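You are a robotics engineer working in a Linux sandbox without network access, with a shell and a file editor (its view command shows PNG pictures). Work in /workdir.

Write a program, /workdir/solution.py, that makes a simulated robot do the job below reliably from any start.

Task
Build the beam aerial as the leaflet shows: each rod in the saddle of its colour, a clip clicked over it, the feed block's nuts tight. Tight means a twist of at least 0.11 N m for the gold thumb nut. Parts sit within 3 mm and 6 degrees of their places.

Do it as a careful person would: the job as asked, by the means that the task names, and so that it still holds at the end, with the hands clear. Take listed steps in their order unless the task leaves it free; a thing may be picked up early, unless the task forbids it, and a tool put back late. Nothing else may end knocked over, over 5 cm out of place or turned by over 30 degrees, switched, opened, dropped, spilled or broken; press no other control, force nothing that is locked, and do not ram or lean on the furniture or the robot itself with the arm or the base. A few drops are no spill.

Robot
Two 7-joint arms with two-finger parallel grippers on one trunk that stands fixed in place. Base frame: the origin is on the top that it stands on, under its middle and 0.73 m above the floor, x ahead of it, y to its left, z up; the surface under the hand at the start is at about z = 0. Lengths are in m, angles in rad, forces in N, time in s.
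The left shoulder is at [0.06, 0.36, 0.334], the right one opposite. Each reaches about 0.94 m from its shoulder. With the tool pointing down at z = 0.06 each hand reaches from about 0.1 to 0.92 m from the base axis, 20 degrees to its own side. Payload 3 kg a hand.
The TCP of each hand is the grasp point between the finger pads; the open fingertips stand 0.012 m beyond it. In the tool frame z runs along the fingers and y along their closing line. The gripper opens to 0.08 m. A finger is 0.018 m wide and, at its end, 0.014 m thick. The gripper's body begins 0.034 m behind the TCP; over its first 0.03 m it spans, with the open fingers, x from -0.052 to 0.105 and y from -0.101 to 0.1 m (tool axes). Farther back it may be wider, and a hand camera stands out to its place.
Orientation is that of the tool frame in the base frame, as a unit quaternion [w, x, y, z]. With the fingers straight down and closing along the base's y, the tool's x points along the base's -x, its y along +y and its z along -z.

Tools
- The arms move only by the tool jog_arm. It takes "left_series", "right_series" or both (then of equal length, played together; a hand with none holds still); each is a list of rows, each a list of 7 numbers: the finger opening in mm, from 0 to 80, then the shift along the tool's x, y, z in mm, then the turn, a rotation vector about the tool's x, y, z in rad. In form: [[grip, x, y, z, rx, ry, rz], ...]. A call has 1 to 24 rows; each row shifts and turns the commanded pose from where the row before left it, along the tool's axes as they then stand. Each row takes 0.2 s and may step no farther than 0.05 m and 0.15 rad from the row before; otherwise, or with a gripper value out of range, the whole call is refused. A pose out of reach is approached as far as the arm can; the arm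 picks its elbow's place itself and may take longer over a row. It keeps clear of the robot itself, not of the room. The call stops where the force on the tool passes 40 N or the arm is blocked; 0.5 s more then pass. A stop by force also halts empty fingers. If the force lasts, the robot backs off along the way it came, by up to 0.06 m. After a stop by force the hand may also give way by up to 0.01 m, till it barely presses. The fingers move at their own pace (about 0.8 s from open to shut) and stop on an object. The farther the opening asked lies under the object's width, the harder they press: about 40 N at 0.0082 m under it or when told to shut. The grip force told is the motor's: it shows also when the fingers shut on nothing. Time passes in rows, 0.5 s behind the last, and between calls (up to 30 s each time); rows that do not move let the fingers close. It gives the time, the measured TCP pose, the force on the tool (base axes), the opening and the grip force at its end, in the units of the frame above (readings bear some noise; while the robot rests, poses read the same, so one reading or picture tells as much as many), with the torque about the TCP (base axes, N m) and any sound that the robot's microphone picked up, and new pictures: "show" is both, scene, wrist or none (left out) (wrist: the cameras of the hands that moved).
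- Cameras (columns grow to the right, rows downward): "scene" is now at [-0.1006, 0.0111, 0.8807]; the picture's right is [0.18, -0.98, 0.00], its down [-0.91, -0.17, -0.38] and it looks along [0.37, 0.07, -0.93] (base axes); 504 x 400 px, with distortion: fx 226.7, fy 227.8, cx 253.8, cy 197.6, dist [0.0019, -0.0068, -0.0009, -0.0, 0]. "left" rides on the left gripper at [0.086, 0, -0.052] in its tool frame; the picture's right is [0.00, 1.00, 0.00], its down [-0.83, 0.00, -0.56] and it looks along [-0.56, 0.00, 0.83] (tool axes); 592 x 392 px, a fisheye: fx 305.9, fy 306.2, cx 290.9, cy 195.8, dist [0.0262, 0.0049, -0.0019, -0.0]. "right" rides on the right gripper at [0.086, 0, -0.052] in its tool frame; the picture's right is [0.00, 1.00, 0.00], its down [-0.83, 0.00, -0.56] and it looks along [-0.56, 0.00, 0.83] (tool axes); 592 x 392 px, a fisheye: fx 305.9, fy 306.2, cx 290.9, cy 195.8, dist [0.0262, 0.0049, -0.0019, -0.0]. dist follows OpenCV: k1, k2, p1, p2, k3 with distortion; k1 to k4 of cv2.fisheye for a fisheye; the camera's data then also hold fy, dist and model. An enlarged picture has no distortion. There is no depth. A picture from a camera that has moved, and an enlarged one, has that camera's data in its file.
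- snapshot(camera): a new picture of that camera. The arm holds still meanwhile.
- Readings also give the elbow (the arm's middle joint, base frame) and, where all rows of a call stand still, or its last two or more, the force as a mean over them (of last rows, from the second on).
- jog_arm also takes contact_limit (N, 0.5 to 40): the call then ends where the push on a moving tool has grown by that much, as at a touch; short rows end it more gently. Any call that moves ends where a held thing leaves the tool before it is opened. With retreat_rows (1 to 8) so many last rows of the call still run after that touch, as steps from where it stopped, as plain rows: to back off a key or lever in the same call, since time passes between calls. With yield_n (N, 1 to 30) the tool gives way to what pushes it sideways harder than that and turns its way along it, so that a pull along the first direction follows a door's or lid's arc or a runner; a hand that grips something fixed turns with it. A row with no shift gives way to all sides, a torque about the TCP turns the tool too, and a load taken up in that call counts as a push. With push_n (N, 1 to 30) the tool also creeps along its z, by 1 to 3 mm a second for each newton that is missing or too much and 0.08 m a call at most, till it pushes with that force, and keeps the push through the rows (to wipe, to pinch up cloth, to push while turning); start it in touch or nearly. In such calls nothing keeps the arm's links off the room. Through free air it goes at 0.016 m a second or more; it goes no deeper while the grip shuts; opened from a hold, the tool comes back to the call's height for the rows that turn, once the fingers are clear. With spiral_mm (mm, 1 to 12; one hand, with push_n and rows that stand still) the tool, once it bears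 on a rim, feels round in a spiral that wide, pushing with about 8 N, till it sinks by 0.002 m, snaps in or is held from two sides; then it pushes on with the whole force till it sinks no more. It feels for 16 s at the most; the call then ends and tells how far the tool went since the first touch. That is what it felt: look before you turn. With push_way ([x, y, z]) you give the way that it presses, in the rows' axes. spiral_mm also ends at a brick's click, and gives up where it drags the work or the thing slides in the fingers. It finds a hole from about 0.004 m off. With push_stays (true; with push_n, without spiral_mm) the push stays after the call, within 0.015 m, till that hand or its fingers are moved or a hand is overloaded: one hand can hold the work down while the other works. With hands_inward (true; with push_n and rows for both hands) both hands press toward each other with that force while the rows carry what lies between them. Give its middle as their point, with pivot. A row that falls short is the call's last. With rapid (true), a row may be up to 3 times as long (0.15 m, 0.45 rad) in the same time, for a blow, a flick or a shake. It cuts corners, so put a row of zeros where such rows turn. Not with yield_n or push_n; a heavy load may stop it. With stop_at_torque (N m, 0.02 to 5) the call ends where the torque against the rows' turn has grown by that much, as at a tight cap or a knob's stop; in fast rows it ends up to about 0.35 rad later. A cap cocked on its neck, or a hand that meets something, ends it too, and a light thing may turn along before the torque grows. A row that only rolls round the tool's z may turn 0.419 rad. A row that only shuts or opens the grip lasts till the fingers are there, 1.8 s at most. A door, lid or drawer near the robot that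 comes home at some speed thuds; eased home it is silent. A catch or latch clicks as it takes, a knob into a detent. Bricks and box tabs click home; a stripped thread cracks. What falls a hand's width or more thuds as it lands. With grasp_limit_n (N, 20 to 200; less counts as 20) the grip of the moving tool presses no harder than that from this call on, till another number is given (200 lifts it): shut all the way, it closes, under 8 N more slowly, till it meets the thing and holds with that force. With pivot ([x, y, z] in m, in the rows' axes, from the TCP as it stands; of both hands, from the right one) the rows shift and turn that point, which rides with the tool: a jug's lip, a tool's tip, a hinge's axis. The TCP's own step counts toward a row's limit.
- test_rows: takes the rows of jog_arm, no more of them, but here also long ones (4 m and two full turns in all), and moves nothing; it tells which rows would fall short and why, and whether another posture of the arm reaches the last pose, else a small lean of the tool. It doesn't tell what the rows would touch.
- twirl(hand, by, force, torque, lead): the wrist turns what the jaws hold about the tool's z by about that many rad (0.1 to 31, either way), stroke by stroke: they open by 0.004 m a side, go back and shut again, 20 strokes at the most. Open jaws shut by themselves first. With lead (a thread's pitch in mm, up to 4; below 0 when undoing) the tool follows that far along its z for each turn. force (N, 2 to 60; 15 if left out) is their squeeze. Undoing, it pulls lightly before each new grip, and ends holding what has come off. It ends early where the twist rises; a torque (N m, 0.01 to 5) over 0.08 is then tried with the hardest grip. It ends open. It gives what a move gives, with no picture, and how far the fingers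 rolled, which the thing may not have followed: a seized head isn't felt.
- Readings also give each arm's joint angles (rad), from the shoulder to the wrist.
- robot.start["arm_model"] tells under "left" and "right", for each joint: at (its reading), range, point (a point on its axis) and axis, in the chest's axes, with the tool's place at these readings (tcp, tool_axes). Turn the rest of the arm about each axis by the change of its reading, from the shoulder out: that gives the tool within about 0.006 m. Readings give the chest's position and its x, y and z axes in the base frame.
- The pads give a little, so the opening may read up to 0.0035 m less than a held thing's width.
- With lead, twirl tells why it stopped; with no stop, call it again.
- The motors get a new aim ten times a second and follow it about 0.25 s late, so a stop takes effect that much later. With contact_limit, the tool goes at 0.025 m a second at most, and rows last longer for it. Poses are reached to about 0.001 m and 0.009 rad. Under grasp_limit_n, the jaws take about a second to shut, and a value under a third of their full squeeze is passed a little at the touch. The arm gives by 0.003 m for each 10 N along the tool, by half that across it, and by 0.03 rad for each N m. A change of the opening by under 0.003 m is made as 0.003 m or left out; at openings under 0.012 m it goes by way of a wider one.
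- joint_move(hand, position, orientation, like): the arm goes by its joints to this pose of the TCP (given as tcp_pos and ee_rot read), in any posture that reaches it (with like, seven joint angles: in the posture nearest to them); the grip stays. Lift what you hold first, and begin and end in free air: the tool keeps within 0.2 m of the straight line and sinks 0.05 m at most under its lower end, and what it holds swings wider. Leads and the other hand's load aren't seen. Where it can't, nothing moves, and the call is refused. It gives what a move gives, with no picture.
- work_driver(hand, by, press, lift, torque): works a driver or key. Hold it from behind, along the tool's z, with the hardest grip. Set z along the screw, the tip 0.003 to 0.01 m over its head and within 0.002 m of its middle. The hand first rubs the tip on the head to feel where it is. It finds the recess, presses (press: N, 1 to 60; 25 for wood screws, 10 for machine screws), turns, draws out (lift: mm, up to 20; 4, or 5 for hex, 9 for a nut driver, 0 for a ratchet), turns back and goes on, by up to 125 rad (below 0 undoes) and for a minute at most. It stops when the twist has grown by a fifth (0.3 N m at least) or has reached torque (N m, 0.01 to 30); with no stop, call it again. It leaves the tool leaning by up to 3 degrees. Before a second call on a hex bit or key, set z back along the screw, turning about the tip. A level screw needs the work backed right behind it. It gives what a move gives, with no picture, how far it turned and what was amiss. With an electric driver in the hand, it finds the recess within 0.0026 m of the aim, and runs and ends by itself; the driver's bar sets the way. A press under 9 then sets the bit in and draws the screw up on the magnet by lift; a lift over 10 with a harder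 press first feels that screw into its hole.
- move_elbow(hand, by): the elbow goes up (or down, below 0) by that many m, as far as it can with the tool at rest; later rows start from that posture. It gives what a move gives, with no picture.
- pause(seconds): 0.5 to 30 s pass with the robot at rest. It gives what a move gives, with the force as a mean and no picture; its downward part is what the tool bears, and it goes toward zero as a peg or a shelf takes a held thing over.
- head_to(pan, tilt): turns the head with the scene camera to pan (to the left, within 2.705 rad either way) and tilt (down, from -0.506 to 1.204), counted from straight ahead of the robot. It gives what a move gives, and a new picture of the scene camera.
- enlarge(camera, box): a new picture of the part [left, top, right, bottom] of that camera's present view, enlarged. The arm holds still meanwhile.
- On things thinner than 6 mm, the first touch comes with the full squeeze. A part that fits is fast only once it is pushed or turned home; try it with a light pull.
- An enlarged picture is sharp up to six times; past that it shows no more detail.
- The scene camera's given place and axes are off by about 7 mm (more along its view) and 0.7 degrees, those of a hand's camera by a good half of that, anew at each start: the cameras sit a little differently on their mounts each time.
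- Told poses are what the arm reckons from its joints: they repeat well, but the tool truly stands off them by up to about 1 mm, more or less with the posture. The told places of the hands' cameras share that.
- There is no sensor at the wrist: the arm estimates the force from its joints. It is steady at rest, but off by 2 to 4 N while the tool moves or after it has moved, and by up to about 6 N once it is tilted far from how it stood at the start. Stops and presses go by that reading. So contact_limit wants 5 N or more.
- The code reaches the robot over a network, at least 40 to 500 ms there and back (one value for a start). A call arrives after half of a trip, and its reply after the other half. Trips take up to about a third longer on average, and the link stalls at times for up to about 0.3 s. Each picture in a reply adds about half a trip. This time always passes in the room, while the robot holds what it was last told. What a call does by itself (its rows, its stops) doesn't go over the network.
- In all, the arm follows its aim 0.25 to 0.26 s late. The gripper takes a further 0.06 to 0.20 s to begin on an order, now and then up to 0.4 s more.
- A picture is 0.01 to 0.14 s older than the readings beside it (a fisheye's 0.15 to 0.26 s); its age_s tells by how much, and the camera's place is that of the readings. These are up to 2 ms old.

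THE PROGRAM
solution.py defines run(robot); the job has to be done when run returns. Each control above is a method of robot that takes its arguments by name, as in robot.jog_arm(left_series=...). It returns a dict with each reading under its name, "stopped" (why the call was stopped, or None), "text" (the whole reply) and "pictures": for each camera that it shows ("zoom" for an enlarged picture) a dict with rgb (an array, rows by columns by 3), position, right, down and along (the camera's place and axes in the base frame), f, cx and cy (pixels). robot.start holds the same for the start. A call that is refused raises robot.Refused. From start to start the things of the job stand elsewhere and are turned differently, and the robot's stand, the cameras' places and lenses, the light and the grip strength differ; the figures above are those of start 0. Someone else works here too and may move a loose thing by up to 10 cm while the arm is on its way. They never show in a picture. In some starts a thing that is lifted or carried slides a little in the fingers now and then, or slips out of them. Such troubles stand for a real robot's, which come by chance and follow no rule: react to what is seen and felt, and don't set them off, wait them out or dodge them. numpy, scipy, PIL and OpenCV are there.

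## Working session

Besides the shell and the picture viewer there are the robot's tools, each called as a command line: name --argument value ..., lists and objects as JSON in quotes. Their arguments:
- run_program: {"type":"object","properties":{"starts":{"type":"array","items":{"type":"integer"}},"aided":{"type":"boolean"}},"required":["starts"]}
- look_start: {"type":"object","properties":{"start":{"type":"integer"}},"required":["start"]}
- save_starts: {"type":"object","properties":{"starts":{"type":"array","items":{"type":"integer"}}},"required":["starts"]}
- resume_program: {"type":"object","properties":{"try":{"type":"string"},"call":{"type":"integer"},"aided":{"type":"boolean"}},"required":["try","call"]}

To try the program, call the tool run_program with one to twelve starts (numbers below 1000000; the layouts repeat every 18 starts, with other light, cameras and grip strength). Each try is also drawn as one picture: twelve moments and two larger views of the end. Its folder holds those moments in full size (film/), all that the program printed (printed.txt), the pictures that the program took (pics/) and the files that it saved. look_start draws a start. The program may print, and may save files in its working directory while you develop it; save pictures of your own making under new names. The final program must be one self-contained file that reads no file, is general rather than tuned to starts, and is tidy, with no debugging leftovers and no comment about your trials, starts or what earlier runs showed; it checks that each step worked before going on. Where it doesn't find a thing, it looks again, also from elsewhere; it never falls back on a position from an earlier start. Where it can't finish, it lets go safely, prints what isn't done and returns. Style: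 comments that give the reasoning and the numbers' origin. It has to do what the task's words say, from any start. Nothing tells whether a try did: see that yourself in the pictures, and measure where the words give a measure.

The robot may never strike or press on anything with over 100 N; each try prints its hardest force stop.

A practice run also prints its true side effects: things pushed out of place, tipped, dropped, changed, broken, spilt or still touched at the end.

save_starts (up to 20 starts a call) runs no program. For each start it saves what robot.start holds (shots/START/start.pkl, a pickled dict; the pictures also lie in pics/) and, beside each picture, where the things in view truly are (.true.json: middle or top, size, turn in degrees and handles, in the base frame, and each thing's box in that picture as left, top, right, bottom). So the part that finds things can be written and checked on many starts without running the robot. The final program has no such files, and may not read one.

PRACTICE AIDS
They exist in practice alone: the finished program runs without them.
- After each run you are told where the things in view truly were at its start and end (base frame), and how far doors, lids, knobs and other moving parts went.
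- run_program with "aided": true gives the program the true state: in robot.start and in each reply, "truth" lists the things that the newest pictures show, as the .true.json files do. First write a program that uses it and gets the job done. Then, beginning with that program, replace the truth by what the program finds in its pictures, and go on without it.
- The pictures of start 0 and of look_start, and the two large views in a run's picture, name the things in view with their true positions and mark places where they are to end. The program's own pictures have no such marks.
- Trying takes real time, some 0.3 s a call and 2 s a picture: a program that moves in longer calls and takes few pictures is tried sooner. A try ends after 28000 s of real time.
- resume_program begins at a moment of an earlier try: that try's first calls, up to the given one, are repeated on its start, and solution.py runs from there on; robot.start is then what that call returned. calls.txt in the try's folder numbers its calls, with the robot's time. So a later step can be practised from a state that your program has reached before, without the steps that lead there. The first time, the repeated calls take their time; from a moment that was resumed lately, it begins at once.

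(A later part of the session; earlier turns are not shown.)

run_program --starts '[379,390,391,403,416,429,440,452,464,477,489,501]'

```text
start 379: the program ran to its end; ended at 1141 s after 493 calls; force stops 0; side effects: none; picture: runs/021_start379/film.png
truly, at the start (base frame, m): red aerial rod middle [0.403, 0.483, 0.007], turned 82.0 degrees; orange aerial rod middle [0.34, -0.334, 0.007], turned 91.0 degrees; yellow aerial rod middle [0.213, -0.208, 0.007], turned 89.0 degrees; green aerial rod middle [0.309, 0.417, 0.007], turned 82.0 degrees; blue aerial rod middle [0.45, -0.225, 0.007], turned -23.0 degrees; purple aerial rod middle [0.183, 0.29, 0.007], turned -93.0 degrees; black feed block middle [0.469, 0.134, 0.007], turned -4.0 degrees; white saddle clip middle [0.241, -0.27, 0.008], turned 60.0 degrees; white saddle clip middle [0.085, 0.136, 0.008], turned 121.0 degrees; white saddle clip middle [0.367, 0.164, 0.008], turned -25.0 degrees; white saddle clip middle [0.42, -0.003, 0.008], turned 99.0 degrees; white saddle clip middle [0.209, -0.005, 0.008], turned 125.0 degrees; white saddle clip middle [0.305, -0.282, 0.008], turned 55.0 degrees; gold thumb nut middle [0.434, -0.062, 0.007], turned -151.0 degrees; gold thumb nut middle [0.272, 0.039, 0.007], turned -31.0 degrees; aerial leaflet middle [0.623, 0.003, 0.133], turned -91.0 degrees
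truly, at the end (base frame, m): red aerial rod middle [0.33, 0.235, 0.061], turned 90.0 degrees; orange aerial rod middle [0.33, 0.075, 0.061], turned 90.0 degrees; yellow aerial rod middle [0.33, 0.008, 0.061], turned 90.0 degrees; green aerial rod middle [0.33, -0.059, 0.061], turned 90.0 degrees; blue aerial rod middle [0.33, -0.126, 0.061], turned -90.0 degrees; purple aerial rod middle [0.33, -0.193, 0.061], turned -90.0 degrees; black feed block middle [0.33, 0.156, 0.059], turned 90.0 degrees; white saddle clip middle [0.33, -0.126, 0.062], turned 90.0 degrees; white saddle clip middle [0.33, -0.193, 0.062], turned 90.0 degrees; white saddle clip middle [0.33, 0.075, 0.062], turned 90.0 degrees; white saddle clip middle [0.33, 0.008, 0.062], turned 90.0 degrees; white saddle clip middle [0.33, -0.059, 0.062], turned 90.0 degrees; white saddle clip middle [0.33, 0.235, 0.062], turned 90.0 degrees; gold thumb nut middle [0.33, 0.133, 0.072], turned 176.0 degrees; gold thumb nut middle [0.33, 0.177, 0.072], turned -41.0 degrees

start 390: the program ran to its end; ended at 1202 s after 539 calls; force stops 0; side effects: none; picture: runs/021_start390/film.png
truly, at the start (base frame, m): red aerial rod middle [0.141, 0.133, 0.007], turned 152.0 degrees; orange aerial rod middle [0.248, -0.447, 0.007], turned -14.0 degrees; yellow aerial rod middle [0.226, -0.007, 0.007], turned 4.0 degrees; green aerial rod middle [0.363, 0.297, 0.007], turned 90.0 degrees; blue aerial rod middle [0.453, -0.363, 0.007], turned 45.0 degrees; purple aerial rod middle [0.333, 0.217, 0.007], turned -110.0 degrees; black feed block middle [0.405, 0.053, 0.007], turned 151.0 degrees; white saddle clip middle [0.435, -0.084, 0.008], turned -8.0 degrees; white saddle clip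 middle [0.143, -0.111, 0.008], turned -177.0 degrees; white saddle clip middle [0.235, -0.21, 0.008], turned -122.0 degrees; white saddle clip middle [0.383, -0.1, 0.008], turned 154.0 degrees; white saddle clip middle [0.242, -0.131, 0.008], turned 110.0 degrees; white saddle clip middle [0.239, -0.297, 0.008], turned 177.0 degrees; gold thumb nut middle [0.457, -0.275, 0.007], turned 109.0 degrees; aerial leaflet middle [0.616, 0.008, 0.133], turned -91.0 degrees; masking tape middle [0.63, 0.47, 0.013], turned -90.0 degrees
truly, at the end (base frame, m): red aerial rod middle [0.33, 0.185, 0.061], turned 90.0 degrees; orange aerial rod middle [0.33, 0.025, 0.061], turned 90.0 degrees; yellow aerial rod middle [0.33, -0.042, 0.061], turned 90.0 degrees; green aerial rod middle [0.33, -0.109, 0.061], turned 90.0 degrees; blue aerial rod middle [0.33, -0.176, 0.061], turned 91.0 degrees; purple aerial rod middle [0.33, -0.243, 0.061], turned 90.0 degrees; black feed block middle [0.331, 0.105, 0.059], turned 90.0 degrees; white saddle clip middle [0.33, -0.176, 0.062], turned -90.0 degrees; white saddle clip middle [0.33, -0.243, 0.062], turned -90.0 degrees; white saddle clip middle [0.33, 0.185, 0.062], turned -90.0 degrees; white saddle clip middle [0.33, -0.042, 0.062], turned 90.0 degrees; white saddle clip middle [0.33, -0.109, 0.062], turned 90.0 degrees; white saddle clip middle [0.33, 0.025, 0.062], turned 90.0 degrees

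start 391: the program ran to its end; ended at 1232 s after 559 calls; force stops 0; side effects: none; picture: runs/021_start391/film.png
truly, at the start (base frame, m): red aerial rod middle [0.537, 0.372, 0.007], turned -140.0 degrees; orange aerial rod middle [0.144, -0.111, 0.007], turned 40.0 degrees; yellow aerial rod middle [0.22, -0.215, 0.007], turned 154.0 degrees; green aerial rod middle [0.512, 0.522, 0.007], turned -131.0 degrees; blue aerial rod middle [0.022, 0.156, 0.007], turned -37.0 degrees; purple aerial rod middle [0.536, 0.153, 0.007], turned -164.0 degrees; black feed block middle [0.337, -0.022, 0.007], turned -44.0 degrees; white saddle clip middle [0.675, 0.376, 0.008], turned -35.0 degrees; white saddle clip middle [0.31, 0.177, 0.008], turned 63.0 degrees; white saddle clip middle [0.446, 0.147, 0.008], turned -44.0 degrees; white saddle clip middle [0.359, 0.201, 0.008], turned -120.0 degrees; white saddle clip middle [0.039, -0.136, 0.008], turned 3.0 degrees; white saddle clip middle [0.242, -0.101, 0.008], turned 145.0 degrees; gold thumb nut middle [0.165, 0.233, 0.007], turned 13.0 degrees; gold thumb nut middle [0.453, -0.034, 0.007], turned -30.0 degrees; aerial leaflet middle [0.563, -0.111, 0.133], turned -135.0 degrees
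truly, at the end (base frame, m): red aerial rod middle [0.506, 0.251, 0.061], turned -135.0 degrees; orange aerial rod middle [0.393, 0.138, 0.061], turned 45.0 degrees; yellow aerial rod middle [0.345, 0.09, 0.061], turned -135.0 degrees; green aerial rod middle [0.298, 0.043, 0.061], turned -135.0 degrees; blue aerial rod middle [0.25, -0.005, 0.061], turned -135.0 degrees; purple aerial rod middle [0.203, -0.052, 0.061], turned -135.0 degrees; black feed block middle [0.449, 0.194, 0.059], turned 45.0 degrees; white saddle clip middle [0.345, 0.09, 0.062], turned -135.0 degrees; white saddle clip middle [0.203, -0.052, 0.062], turned -135.0 degrees; white saddle clip middle [0.506, 0.251, 0.062], turned -135.0 degrees; white saddle clip middle [0.298, 0.043, 0.062], turned -135.0 degrees; white saddle clip middle [0.25, -0.004, 0.062], turned -135.0 degrees; white saddle clip middle [0.392, 0.138, 0.062], turned 45.0 degrees; gold thumb nut middle [0.465, 0.21, 0.072], turned -47.0 degrees

start 403: the program ran to its end; ended at 1368 s after 551 calls; force stops 0; side effects: none; picture: runs/021_start403/film.png
truly, at the start (base frame, m): red aerial rod middle [0.214, 0.17, 0.007], turned 134.0 degrees; orange aerial rod middle [0.422, -0.475, 0.007], turned -42.0 degrees; yellow aerial rod middle [0.638, -0.348, 0.007], turned 63.0 degrees; green aerial rod middle [0.126, 0.241, 0.007], turned 135.0 degrees; blue aerial rod middle [0.218, -0.342, 0.007], turned 47.0 degrees; purple aerial rod middle [0.126, -0.024, 0.007], turned 111.0 degrees; black feed block middle [0.274, -0.089, 0.007], turned -130.0 degrees; white saddle clip middle [0.18, -0.184, 0.008], turned -29.0 degrees; white saddle clip middle [0.425, -0.074, 0.008], turned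 68.0 degrees; white saddle clip middle [0.345, -0.011, 0.008], turned 158.0 degrees; white saddle clip middle [0.391, -0.264, 0.008], turned -149.0 degrees; white saddle clip middle [0.288, -0.271, 0.008], turned -93.0 degrees; white saddle clip middle [0.746, -0.203, 0.008], turned -160.0 degrees; gold thumb nut middle [0.574, -0.226, 0.007], turned 122.0 degrees; gold thumb nut middle [0.458, -0.037, 0.007], turned -35.0 degrees; aerial leaflet middle [0.563, 0.077, 0.133], turned -40.0 degrees
truly, at the end (base frame, m): red aerial rod middle [0.244, 0.011, 0.061], turned 135.0 degrees; orange aerial rod middle [0.357, -0.103, 0.061], turned -45.0 degrees; yellow aerial rod middle [0.405, -0.15, 0.061], turned 135.0 degrees; green aerial rod middle [0.452, -0.197, 0.061], turned -45.0 degrees; blue aerial rod middle [0.5, -0.245, 0.061], turned -45.0 degrees; purple aerial rod middle [0.546, -0.292, 0.061], turned 135.0 degrees; black feed block middle [0.3, -0.046, 0.059], turned 135.0 degrees; white saddle clip middle [0.547, -0.292, 0.062], turned -45.0 degrees; white saddle clip middle [0.244, 0.011, 0.062], turned 135.0 degrees; white saddle clip middle [0.357, -0.103, 0.062], turned 135.0 degrees; white saddle clip middle [0.404, -0.15, 0.062], turned -45.0 degrees; white saddle clip middle [0.452, -0.197, 0.062], turned 135.0 degrees; white saddle clip middle [0.499, -0.245, 0.062], turned 135.0 degrees

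start 416: the program ran to its end; ended at 1188 s after 520 calls; force stops 0; side effects: none; picture: runs/021_start416/film.png
truly, at the start (base frame, m): red aerial rod middle [0.288, 0.298, 0.007], turned -80.0 degrees; orange aerial rod middle [0.448, -0.408, 0.007], turned -87.0 degrees; yellow aerial rod middle [0.347, -0.406, 0.007], turned 179.0 degrees; green aerial rod middle [0.215, 0.023, 0.007], turned 95.0 degrees; blue aerial rod middle [0.321, -0.189, 0.007], turned -159.0 degrees; purple aerial rod middle [0.293, 0.18, 0.007], turned -137.0 degrees; black feed block middle [0.464, 0.053, 0.007], turned -91.0 degrees; white saddle clip middle [0.421, -0.118, 0.008], turned -111.0 degrees; white saddle clip middle [0.199, -0.203, 0.008], turned 51.0 degrees; white saddle clip middle [0.208, -0.385, 0.008], turned -176.0 degrees; white saddle clip middle [0.53, -0.308, 0.008], turned 10.0 degrees; white saddle clip middle [0.273, -0.29, 0.008], turned -102.0 degrees; gold thumb nut middle [0.343, -0.557, 0.007], turned -8.0 degrees; aerial leaflet middle [0.667, -0.076, 0.133], turned -92.0 degrees; masking tape middle [0.68, 0.42, 0.013], turned -90.0 degrees
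truly, at the end (base frame, m): red aerial rod middle [0.38, 0.135, 0.061], turned -90.0 degrees; orange aerial rod middle [0.38, -0.025, 0.061], turned -90.0 degrees; yellow aerial rod middle [0.38, -0.092, 0.061], turned -90.0 degrees; green aerial rod middle [0.38, -0.159, 0.061], turned 90.0 degrees; blue aerial rod middle [0.38, -0.226, 0.061], turned -90.0 degrees; purple aerial rod middle [0.38, -0.293, 0.061], turned 90.0 degrees; black feed block middle [0.38, 0.055, 0.059], turned 90.0 degrees; white saddle clip middle [0.38, 0.135, 0.062], turned -90.0 degrees; white saddle clip middle [0.38, -0.293, 0.062], turned -90.0 degrees; white saddle clip middle [0.38, -0.092, 0.062], turned 90.0 degrees; white saddle clip middle [0.38, -0.226, 0.062], turned -90.0 degrees; white saddle clip middle [0.38, -0.025, 0.062], turned 90.0 degrees; white saddle clip middle [0.38, -0.159, 0.062], turned -90.0 degrees; gold thumb nut middle [0.38, 0.077, 0.072], turned -67.0 degrees; gold thumb nut middle [0.38, 0.033, 0.072], turned 90.0 degrees

start 429: the program ran to its end; ended at 1218 s after 512 calls; force stops 0; side effects: none; picture: runs/021_start429/film.png
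truly, at the start (base frame, m): red aerial rod middle [0.414, 0.123, 0.007], turned 1.0 degrees; orange aerial rod middle [0.317, -0.367, 0.007], turned -180.0 degrees; yellow aerial rod middle [0.442, -0.276, 0.007], turned -179.0 degrees; green aerial rod middle [0.351, 0.357, 0.007], turned 130.0 degrees; blue aerial rod middle [0.245, -0.642, 0.007], turned 37.0 degrees; purple aerial rod middle [0.317, 0.146, 0.007], turned -71.0 degrees; black feed block middle [0.46, -0.096, 0.007], turned 26.0 degrees; white saddle clip middle [0.333, -0.198, 0.008], turned 177.0 degrees; white saddle clip middle [0.13, 0.012, 0.008], turned 29.0 degrees; white saddle clip middle [0.494, 0.05, 0.008], turned -116.0 degrees; white saddle clip middle [0.359, -0.479, 0.008], turned 106.0 degrees; white saddle clip middle [0.297, -0.054, 0.008], turned 109.0 degrees; white saddle clip middle [0.265, -0.423, 0.008], turned 25.0 degrees; gold thumb nut middle [0.513, -0.479, 0.007], turned 12.0 degrees; gold thumb nut middle [0.592, -0.573, 0.007], turned 31.0 degrees; aerial leaflet middle [0.677, -0.18, 0.133], turned -90.0 degrees
truly, at the end (base frame, m): red aerial rod middle [0.38, 0.036, 0.061], turned -90.0 degrees; orange aerial rod middle [0.38, -0.125, 0.061], turned -90.0 degrees; yellow aerial rod middle [0.381, -0.191, 0.061], turned -90.0 degrees; green aerial rod middle [0.381, -0.259, 0.061], turned 90.0 degrees; blue aerial rod middle [0.381, -0.326, 0.061], turned 90.0 degrees; purple aerial rod middle [0.38, -0.393, 0.061], turned -90.0 degrees; black feed block middle [0.38, -0.044, 0.059], turned -90.0 degrees; white saddle clip middle [0.38, 0.035, 0.062], turned 90.0 degrees; white saddle clip middle [0.38, -0.393, 0.062], turned -90.0 degrees; white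 saddle clip middle [0.38, -0.326, 0.062], turned -90.0 degrees; white saddle clip middle [0.38, -0.259, 0.062], turned 90.0 degrees; white saddle clip middle [0.38, -0.125, 0.062], turned 90.0 degrees; white saddle clip middle [0.38, -0.192, 0.062], turned 90.0 degrees; gold thumb nut middle [0.38, -0.023, 0.072], turned 111.0 degrees

start 440: the program ran to its end; ended at 1263 s after 469 calls; force stops 0; side effects: none; picture: runs/021_start440/film.png
truly, at the start (base frame, m): red aerial rod middle [0.534, 0.202, 0.007], turned 27.0 degrees; orange aerial rod middle [0.223, -0.511, 0.007], turned 138.0 degrees; yellow aerial rod middle [0.455, -0.2, 0.007], turned -19.0 degrees; green aerial rod middle [0.321, 0.17, 0.007], turned 80.0 degrees; blue aerial rod middle [0.328, -0.395, 0.007], turned 7.0 degrees; purple aerial rod middle [0.2, -0.059, 0.007], turned -29.0 degrees; black feed block middle [0.473, 0.042, 0.007], turned -111.0 degrees; white saddle clip middle [0.299, 0.09, 0.008], turned 68.0 degrees; white saddle clip middle [0.077, -0.234, 0.008], turned -66.0 degrees; white saddle clip middle [0.189, 0.058, 0.008], turned -55.0 degrees; white saddle clip middle [0.229, -0.174, 0.008], turned 4.0 degrees; white saddle clip middle [0.148, -0.268, 0.008], turned -6.0 degrees; white saddle clip middle [0.345, -0.119, 0.008], turned -135.0 degrees; gold thumb nut middle [0.666, -0.388, 0.007], turned 83.0 degrees; gold thumb nut middle [0.505, -0.355, 0.007], turned 67.0 degrees; aerial leaflet middle [0.677, -0.13, 0.133], turned -90.0 degrees
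truly, at the end (base frame, m): red aerial rod middle [0.38, 0.085, 0.061], turned 90.0 degrees; orange aerial rod middle [0.38, -0.075, 0.061], turned 90.0 degrees; yellow aerial rod middle [0.38, -0.142, 0.061], turned -91.0 degrees; green aerial rod middle [0.38, -0.209, 0.061], turned 90.0 degrees; blue aerial rod middle [0.38, -0.276, 0.061], turned 90.0 degrees; purple aerial rod middle [0.381, -0.343, 0.061], turned -90.0 degrees; black feed block middle [0.38, 0.006, 0.059], turned -90.0 degrees; white saddle clip middle [0.38, 0.085, 0.062], turned 90.0 degrees; white saddle clip middle [0.077, -0.234, 0.008], turned -66.0 degrees; white saddle clip middle [0.189, 0.058, 0.008], turned -55.0 degrees; white saddle clip middle [0.16, -0.133, 0.01], turned 4.0 degrees; white saddle clip middle [0.148, -0.268, 0.008], turned -6.0 degrees; white saddle clip middle [0.38, -0.075, 0.062], turned 90.0 degrees; gold thumb nut middle [0.38, -0.017, 0.072], turned 83.0 degrees; gold thumb nut middle [0.38, 0.027, 0.072], turned 137.0 degrees

start 452: the program ran to its end; ended at 1423 s after 538 calls; force stops 1, the hardest at 97 N; side effects: none; picture: runs/021_start452/film.png
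truly, at the start (base frame, m): red aerial rod middle [0.288, 0.298, 0.007], turned -79.0 degrees; orange aerial rod middle [0.448, -0.408, 0.007], turned -87.0 degrees; yellow aerial rod middle [0.347, -0.406, 0.007], turned 179.0 degrees; green aerial rod middle [0.215, 0.023, 0.007], turned 95.0 degrees; blue aerial rod middle [0.321, -0.189, 0.007], turned -159.0 degrees; purple aerial rod middle [0.293, 0.18, 0.007], turned -137.0 degrees; black feed block middle [0.464, 0.053, 0.007], turned -91.0 degrees; white saddle clip middle [0.421, -0.118, 0.008], turned -111.0 degrees; white saddle clip middle [0.135, -0.259, 0.008], turned -124.0 degrees; white saddle clip middle [0.208, -0.385, 0.008], turned -176.0 degrees; white saddle clip middle [0.531, -0.308, 0.008], turned 10.0 degrees; white saddle clip middle [0.274, -0.29, 0.008], turned -102.0 degrees; gold thumb nut middle [0.344, -0.557, 0.007], turned -8.0 degrees; aerial leaflet middle [0.667, -0.076, 0.133], turned -92.0 degrees; tape measure middle [0.69, -0.56, 0.033], turned -120.0 degrees; masking tape middle [0.68, 0.42, 0.013], turned -90.0 degrees
truly, at the end (base frame, m): red aerial rod middle [0.38, 0.135, 0.061], turned -89.0 degrees; orange aerial rod middle [0.38, -0.025, 0.061], turned -90.0 degrees; yellow aerial rod middle [0.38, -0.092, 0.061], turned -90.0 degrees; green aerial rod middle [0.38, -0.159, 0.061], turned 90.0 degrees; blue aerial rod middle [0.381, -0.226, 0.061], turned -90.0 degrees; purple aerial rod middle [0.381, -0.293, 0.061], turned 90.0 degrees; black feed block middle [0.38, 0.055, 0.059], turned -90.0 degrees; white saddle clip middle [0.38, -0.025, 0.062], turned -90.0 degrees; white saddle clip middle [0.38, -0.293, 0.062], turned -90.0 degrees; white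 saddle clip middle [0.38, -0.092, 0.062], turned 90.0 degrees; white saddle clip middle [0.38, -0.226, 0.062], turned 90.0 degrees; white saddle clip middle [0.38, 0.135, 0.062], turned 90.0 degrees; white saddle clip middle [0.38, -0.159, 0.062], turned 90.0 degrees; gold thumb nut middle [0.38, 0.077, 0.072], turned -67.0 degrees; gold thumb nut middle [0.38, 0.033, 0.072], turned 58.0 degrees

start 464: the program ran to its end; ended at 1273 s after 507 calls; force stops 0; side effects: none; picture: runs/021_start464/film.png
truly, at the start (base frame, m): red aerial rod middle [0.365, 0.233, 0.007], turned -87.0 degrees; orange aerial rod middle [0.257, -0.454, 0.007], turned 84.0 degrees; yellow aerial rod middle [0.533, -0.449, 0.007], turned 61.0 degrees; green aerial rod middle [0.354, 0.381, 0.007], turned -21.0 degrees; blue aerial rod middle [0.26, -0.113, 0.007], turned 39.0 degrees; purple aerial rod middle [0.248, 0.118, 0.007], turned 36.0 degrees; black feed block middle [0.45, 0.101, 0.007], turned -150.0 degrees; white saddle clip middle [0.481, -0.116, 0.008], turned -105.0 degrees; white saddle clip middle [0.335, 0.177, 0.008], turned -60.0 degrees; white saddle clip middle [0.188, -0.262, 0.008], turned 161.0 degrees; white saddle clip middle [0.195, -0.314, 0.008], turned 153.0 degrees; white saddle clip middle [0.341, -0.053, 0.008], turned 9.0 degrees; white saddle clip middle [0.3, -0.236, 0.008], turned -179.0 degrees; gold thumb nut middle [0.443, -0.336, 0.007], turned -119.0 degrees; gold thumb nut middle [0.513, -0.198, 0.007], turned -150.0 degrees; aerial leaflet middle [0.646, -0.056, 0.133], turned -92.0 degrees
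truly, at the end (base frame, m): red aerial rod middle [0.38, 0.135, 0.061], turned 90.0 degrees; orange aerial rod middle [0.38, -0.025, 0.061], turned -90.0 degrees; yellow aerial rod middle [0.38, -0.092, 0.061], turned 90.0 degrees; green aerial rod middle [0.38, -0.159, 0.061], turned -90.0 degrees; blue aerial rod middle [0.38, -0.226, 0.061], turned 90.0 degrees; purple aerial rod middle [0.38, -0.293, 0.061], turned -90.0 degrees; black feed block middle [0.38, 0.055, 0.059], turned -90.0 degrees; white saddle clip middle [0.38, -0.226, 0.062], turned -90.0 degrees; white saddle clip middle [0.38, -0.293, 0.062], turned 90.0 degrees; white saddle clip middle [0.38, -0.025, 0.062], turned -89.0 degrees; white saddle clip middle [0.38, -0.092, 0.062], turned -90.0 degrees; white saddle clip middle [0.38, -0.159, 0.062], turned 90.0 degrees; white saddle clip middle [0.38, 0.135, 0.062], turned 90.0 degrees; gold thumb nut middle [0.38, 0.033, 0.072], turned -89.0 degrees; gold thumb nut middle [0.38, 0.077, 0.072], turned 178.0 degrees

start 477: the program ran to its end; ended at 1255 s after 528 calls; force stops 1, the hardest at 40 N; side effects: none; picture: runs/021_start477/film.png
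truly, at the start (base frame, m): red aerial rod middle [0.267, 0.2, 0.007], turned -14.0 degrees; orange aerial rod middle [0.3, -0.425, 0.007], turned 22.0 degrees; yellow aerial rod middle [0.398, -0.405, 0.007], turned -1.0 degrees; green aerial rod middle [0.492, 0.228, 0.007], turned 99.0 degrees; blue aerial rod middle [0.314, 0.011, 0.007], turned -112.0 degrees; purple aerial rod middle [0.342, 0.407, 0.007], turned 100.0 degrees; black feed block middle [0.469, -0.211, 0.007], turned 48.0 degrees; white saddle clip middle [0.404, 0.282, 0.008], turned 140.0 degrees; white saddle clip middle [0.302, -0.095, 0.008], turned -14.0 degrees; white saddle clip middle [0.46, 0.097, 0.008], turned -89.0 degrees; white saddle clip middle [0.18, 0.16, 0.008], turned -116.0 degrees; white saddle clip middle [0.513, 0.097, 0.008], turned -111.0 degrees; white saddle clip middle [0.174, 0.015, 0.008], turned 178.0 degrees; gold thumb nut middle [0.351, -0.093, 0.007], turned -138.0 degrees; gold thumb nut middle [0.215, -0.202, 0.007], turned 82.0 degrees; aerial leaflet middle [0.667, -0.022, 0.133], turned -90.0 degrees
truly, at the end (base frame, m): red aerial rod middle [0.38, 0.235, 0.061], turned 91.0 degrees; orange aerial rod middle [0.38, 0.075, 0.061], turned 90.0 degrees; yellow aerial rod middle [0.38, 0.008, 0.061], turned 90.0 degrees; green aerial rod middle [0.38, -0.059, 0.061], turned 90.0 degrees; blue aerial rod middle [0.38, -0.126, 0.061], turned -90.0 degrees; purple aerial rod middle [0.38, -0.193, 0.061], turned 90.0 degrees; black feed block middle [0.381, 0.155, 0.059], turned -90.0 degrees; white saddle clip middle [0.38, 0.235, 0.062], turned -90.0 degrees; white saddle clip middle [0.38, 0.008, 0.062], turned 90.0 degrees; white saddle clip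 middle [0.38, 0.075, 0.062], turned -90.0 degrees; white saddle clip middle [0.38, -0.193, 0.062], turned 90.0 degrees; white saddle clip middle [0.38, -0.059, 0.062], turned -90.0 degrees; white saddle clip middle [0.38, -0.126, 0.062], turned 90.0 degrees; gold thumb nut middle [0.38, 0.133, 0.072], turned -164.0 degrees; gold thumb nut middle [0.38, 0.177, 0.072], turned 89.0 degrees

start 489: the program ran to its end; ended at 1245 s after 501 calls; force stops 0; side effects: none; picture: runs/021_start489/film.png
truly, at the start (base frame, m): red aerial rod middle [0.268, -0.103, 0.007], turned 13.0 degrees; orange aerial rod middle [0.393, -0.511, 0.007], turned -91.0 degrees; yellow aerial rod middle [0.246, -0.624, 0.007], turned 16.0 degrees; green aerial rod middle [0.473, 0.323, 0.007], turned -170.0 degrees; blue aerial rod middle [0.265, -0.246, 0.007], turned 92.0 degrees; purple aerial rod middle [0.526, 0.164, 0.007], turned 175.0 degrees; black feed block middle [0.425, -0.056, 0.007], turned 5.0 degrees; white saddle clip middle [0.347, -0.077, 0.008], turned 30.0 degrees; white saddle clip middle [0.31, 0.109, 0.008], turned 156.0 degrees; white saddle clip middle [0.112, -0.09, 0.008], turned 152.0 degrees; white saddle clip middle [0.416, 0.089, 0.008], turned -153.0 degrees; white saddle clip middle [0.273, 0.046, 0.008], turned 133.0 degrees; white saddle clip middle [0.323, -0.153, 0.008], turned 90.0 degrees; gold thumb nut middle [0.396, -0.46, 0.007], turned 16.0 degrees; gold thumb nut middle [0.225, -0.3, 0.007], turned 106.0 degrees; aerial leaflet middle [0.667, -0.231, 0.133], turned -89.0 degrees
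truly, at the end (base frame, m): red aerial rod middle [0.38, 0.035, 0.061], turned 90.0 degrees; orange aerial rod middle [0.38, -0.125, 0.061], turned -90.0 degrees; yellow aerial rod middle [0.38, -0.192, 0.061], turned 90.0 degrees; green aerial rod middle [0.38, -0.259, 0.061], turned 90.0 degrees; blue aerial rod middle [0.38, -0.326, 0.061], turned -90.0 degrees; purple aerial rod middle [0.38, -0.393, 0.061], turned 90.0 degrees; black feed block middle [0.38, -0.045, 0.059], turned 90.0 degrees; white saddle clip middle [0.38, -0.259, 0.062], turned -90.0 degrees; white saddle clip middle [0.38, -0.192, 0.062], turned 90.0 degrees; white saddle clip middle [0.38, -0.326, 0.062], turned -90.0 degrees; white saddle clip middle [0.38, 0.035, 0.062], turned -90.0 degrees; white saddle clip middle [0.38, -0.393, 0.062], turned -90.0 degrees; white saddle clip middle [0.38, -0.125, 0.062], turned 90.0 degrees; gold thumb nut middle [0.38, -0.023, 0.072], turned 24.0 degrees; gold thumb nut middle [0.38, -0.067, 0.072], turned -161.0 degrees

start 501: the program ran to its end; ended at 1272 s after 510 calls; force stops 0; side effects: none; picture: runs/021_start501/film.png
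truly, at the start (base frame, m): red aerial rod middle [0.415, 0.122, 0.007], turned 1.0 degrees; orange aerial rod middle [0.317, -0.367, 0.007], turned -180.0 degrees; yellow aerial rod middle [0.441, -0.276, 0.007], turned -179.0 degrees; green aerial rod middle [0.351, 0.357, 0.007], turned 130.0 degrees; blue aerial rod middle [0.245, -0.642, 0.007], turned 37.0 degrees; purple aerial rod middle [0.317, 0.146, 0.007], turned -71.0 degrees; black feed block middle [0.46, -0.096, 0.007], turned 26.0 degrees; white saddle clip middle [0.333, -0.198, 0.008], turned 177.0 degrees; white saddle clip middle [0.13, 0.012, 0.008], turned 29.0 degrees; white saddle clip middle [0.494, 0.049, 0.008], turned -116.0 degrees; white saddle clip middle [0.359, -0.479, 0.008], turned 106.0 degrees; white saddle clip middle [0.297, -0.054, 0.008], turned 109.0 degrees; white saddle clip middle [0.265, -0.423, 0.008], turned 25.0 degrees; gold thumb nut middle [0.513, -0.48, 0.007], turned 12.0 degrees; gold thumb nut middle [0.592, -0.573, 0.007], turned 31.0 degrees; aerial leaflet middle [0.677, -0.18, 0.133], turned -90.0 degrees
truly, at the end (base frame, m): red aerial rod middle [0.38, 0.035, 0.061], turned -90.0 degrees; orange aerial rod middle [0.38, -0.125, 0.061], turned -90.0 degrees; yellow aerial rod middle [0.38, -0.192, 0.061], turned -90.0 degrees; green aerial rod middle [0.38, -0.259, 0.061], turned 90.0 degrees; blue aerial rod middle [0.38, -0.326, 0.061], turned 90.0 degrees; purple aerial rod middle [0.38, -0.393, 0.061], turned -90.0 degrees; black feed block middle [0.38, -0.046, 0.059], turned 90.0 degrees; white saddle clip middle [0.38, 0.035, 0.062], turned 90.0 degrees; white saddle clip middle [0.38, -0.393, 0.062], turned 90.0 degrees; white saddle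 clip middle [0.38, -0.326, 0.062], turned -90.0 degrees; white saddle clip middle [0.38, -0.259, 0.062], turned -90.0 degrees; white saddle clip middle [0.38, -0.125, 0.062], turned 90.0 degrees; white saddle clip middle [0.38, -0.192, 0.062], turned 90.0 degrees
```

```bash
cd /workdir; ls src tmp | head -120; cat tmp/g.sh; tmp/g.sh 021 | head -100
```

```text
src:
a_head.py
b_shapes.py
c_view.py
d_fit.py
e_match.py
g_chain.py
h_room.py
i_arm.py
j_plan.py
k_sight.py
m_job.py

tmp:
_all.py
a.png
b.png
ba.py
base.py
cal0.pkl
cal1.pkl
cmp.py
cprobe.py
csheet.py
dbg.py
det.py
dev.py
draw.py
drops.py
e1.py
e2.py
e3.py
e4.py
e5.py
ed.py
ex0.pkl
ex1.pkl
exam.py
f.sh
g.sh
inplace.pkl
layouts.pkl
layouts.py
m0.png
m1.png
m2.png
mk.sh
mk_layouts.py
mont.py
o.sh
o1.txt
o2.txt
p1.txt
p2.txt
pics.py
plan_test.py
proto.py
s1.py
sheet.py
showlog.py
solution_017.py
src_020
st
states.py
t1.py
t10.py
t11.py
t12.py
t13.py
t14.py
t15.py
t16.py
t17.py
t18.py
t2.py
t20.py
t21.py
t22.py
t23.py
t24.py
t25.py
t26.py
t27.py
t28.py
t3.py
t30.py
t31.py
t32.py
t33.py
t34.py
t35.py
t36.pkl
t36.py
t37.pkl
t37.py
t38.py
t4.py
t5.py
t6.py
t7.py
t8.py
t9.py
top.txt
tri.py
truth.txt
v.png
vis.py
z_exp.py
z_log.py
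#!/bin/sh
# setbacks of all runs of a batch, with repeats counted
for d in /workdir/runs/$1*; do echo "== $(basename $d)"; grep -v "^\[[0-9]* [0-9]*s\]  \|MOVE\|examine\|grasp\|set down\|found\|doubt\|BUILT" $d/out.txt | sed 's/clip on the /c:/; s/ [0-9]*s\]/]/' | awk '{k=$1; $1=""; if($0==l){n++; ks=ks k} else {if(l) print ks l; l=$0; ks=k}} END{print ks l}' | cut -c1-150; grep -o "^\[[0-9]*.*passed its limit at [0-9]* N" $d/out.txt | sed 's/ \..*limit//' ; done
== 021_start379
[493] The aerial is built.
== 021_start390
[297] purple rod: the part slipped out of the fingers
[539] The aerial is built.
== 021_start391
[96] feed block: no way for the left arm
[149] thumb nut 1: the jaws didn't shut on the part as they should
[150] thumb nut 1: the nut part isn't where it was seen
[559] The aerial is built.
== 021_start403
[166] yellow rod: the part slipped out of the fingers
[328][340] c:yellow rod: the part slipped out of the fingers
[516] c:purple rod: the part slipped out of the fingers
[551] The aerial is built.
== 021_start416
[520] The aerial is built.
== 021_start429
[64] feed block: the jaws didn't shut on the part as they should
[65] feed block: the clip part isn't where it was seen
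[512] The aerial is built.
== 021_start440
[196] yellow rod: the part slipped out of the fingers
[399] c:yellow rod: the yellow rod isn't in its place
[407][414] yellow rod: the jaws didn't shut on the part as they should
[427][430] yellow rod: neither hand can get at the part
[435][441][468] yellow rod: the yellow part isn't where it was seen
[468] Stopped: the yellow rod can't be built in
[469] Not done: yellow rod, c:yellow rod, clip on the green rod, clip on the blue rod, clip on the purple rod
== 021_start452
[64] feed block: the jaws didn't shut on the part as they should
[65] feed block: the clip part isn't where it was seen
[225] blue rod: the left arm was stopped: stopped (left hand): the force on the tool passed its limit at 97 N (the readings are from after the stop); 
[538] The aerial is built.
[225 775s]    at 97 N
[225 775s] blue rod: the left arm was stopped: stopped (left hand): the force on the tool passed its limit at 97 N
== 021_start464
[82] feed block: the part slipped out of the fingers
[507] The aerial is built.
== 021_start477
[167][187] red rod: the jaws didn't shut on the part as they should
[188] red rod: the red part isn't where it was seen
[528] The aerial is built.
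[165 624s]    at 40 N
== 021_start489
[172] orange rod: the jaws didn't shut on the part as they should
[173] orange rod: the orange part isn't where it was seen
[501] The aerial is built.
== 021_start501
[510] The aerial is built.
```

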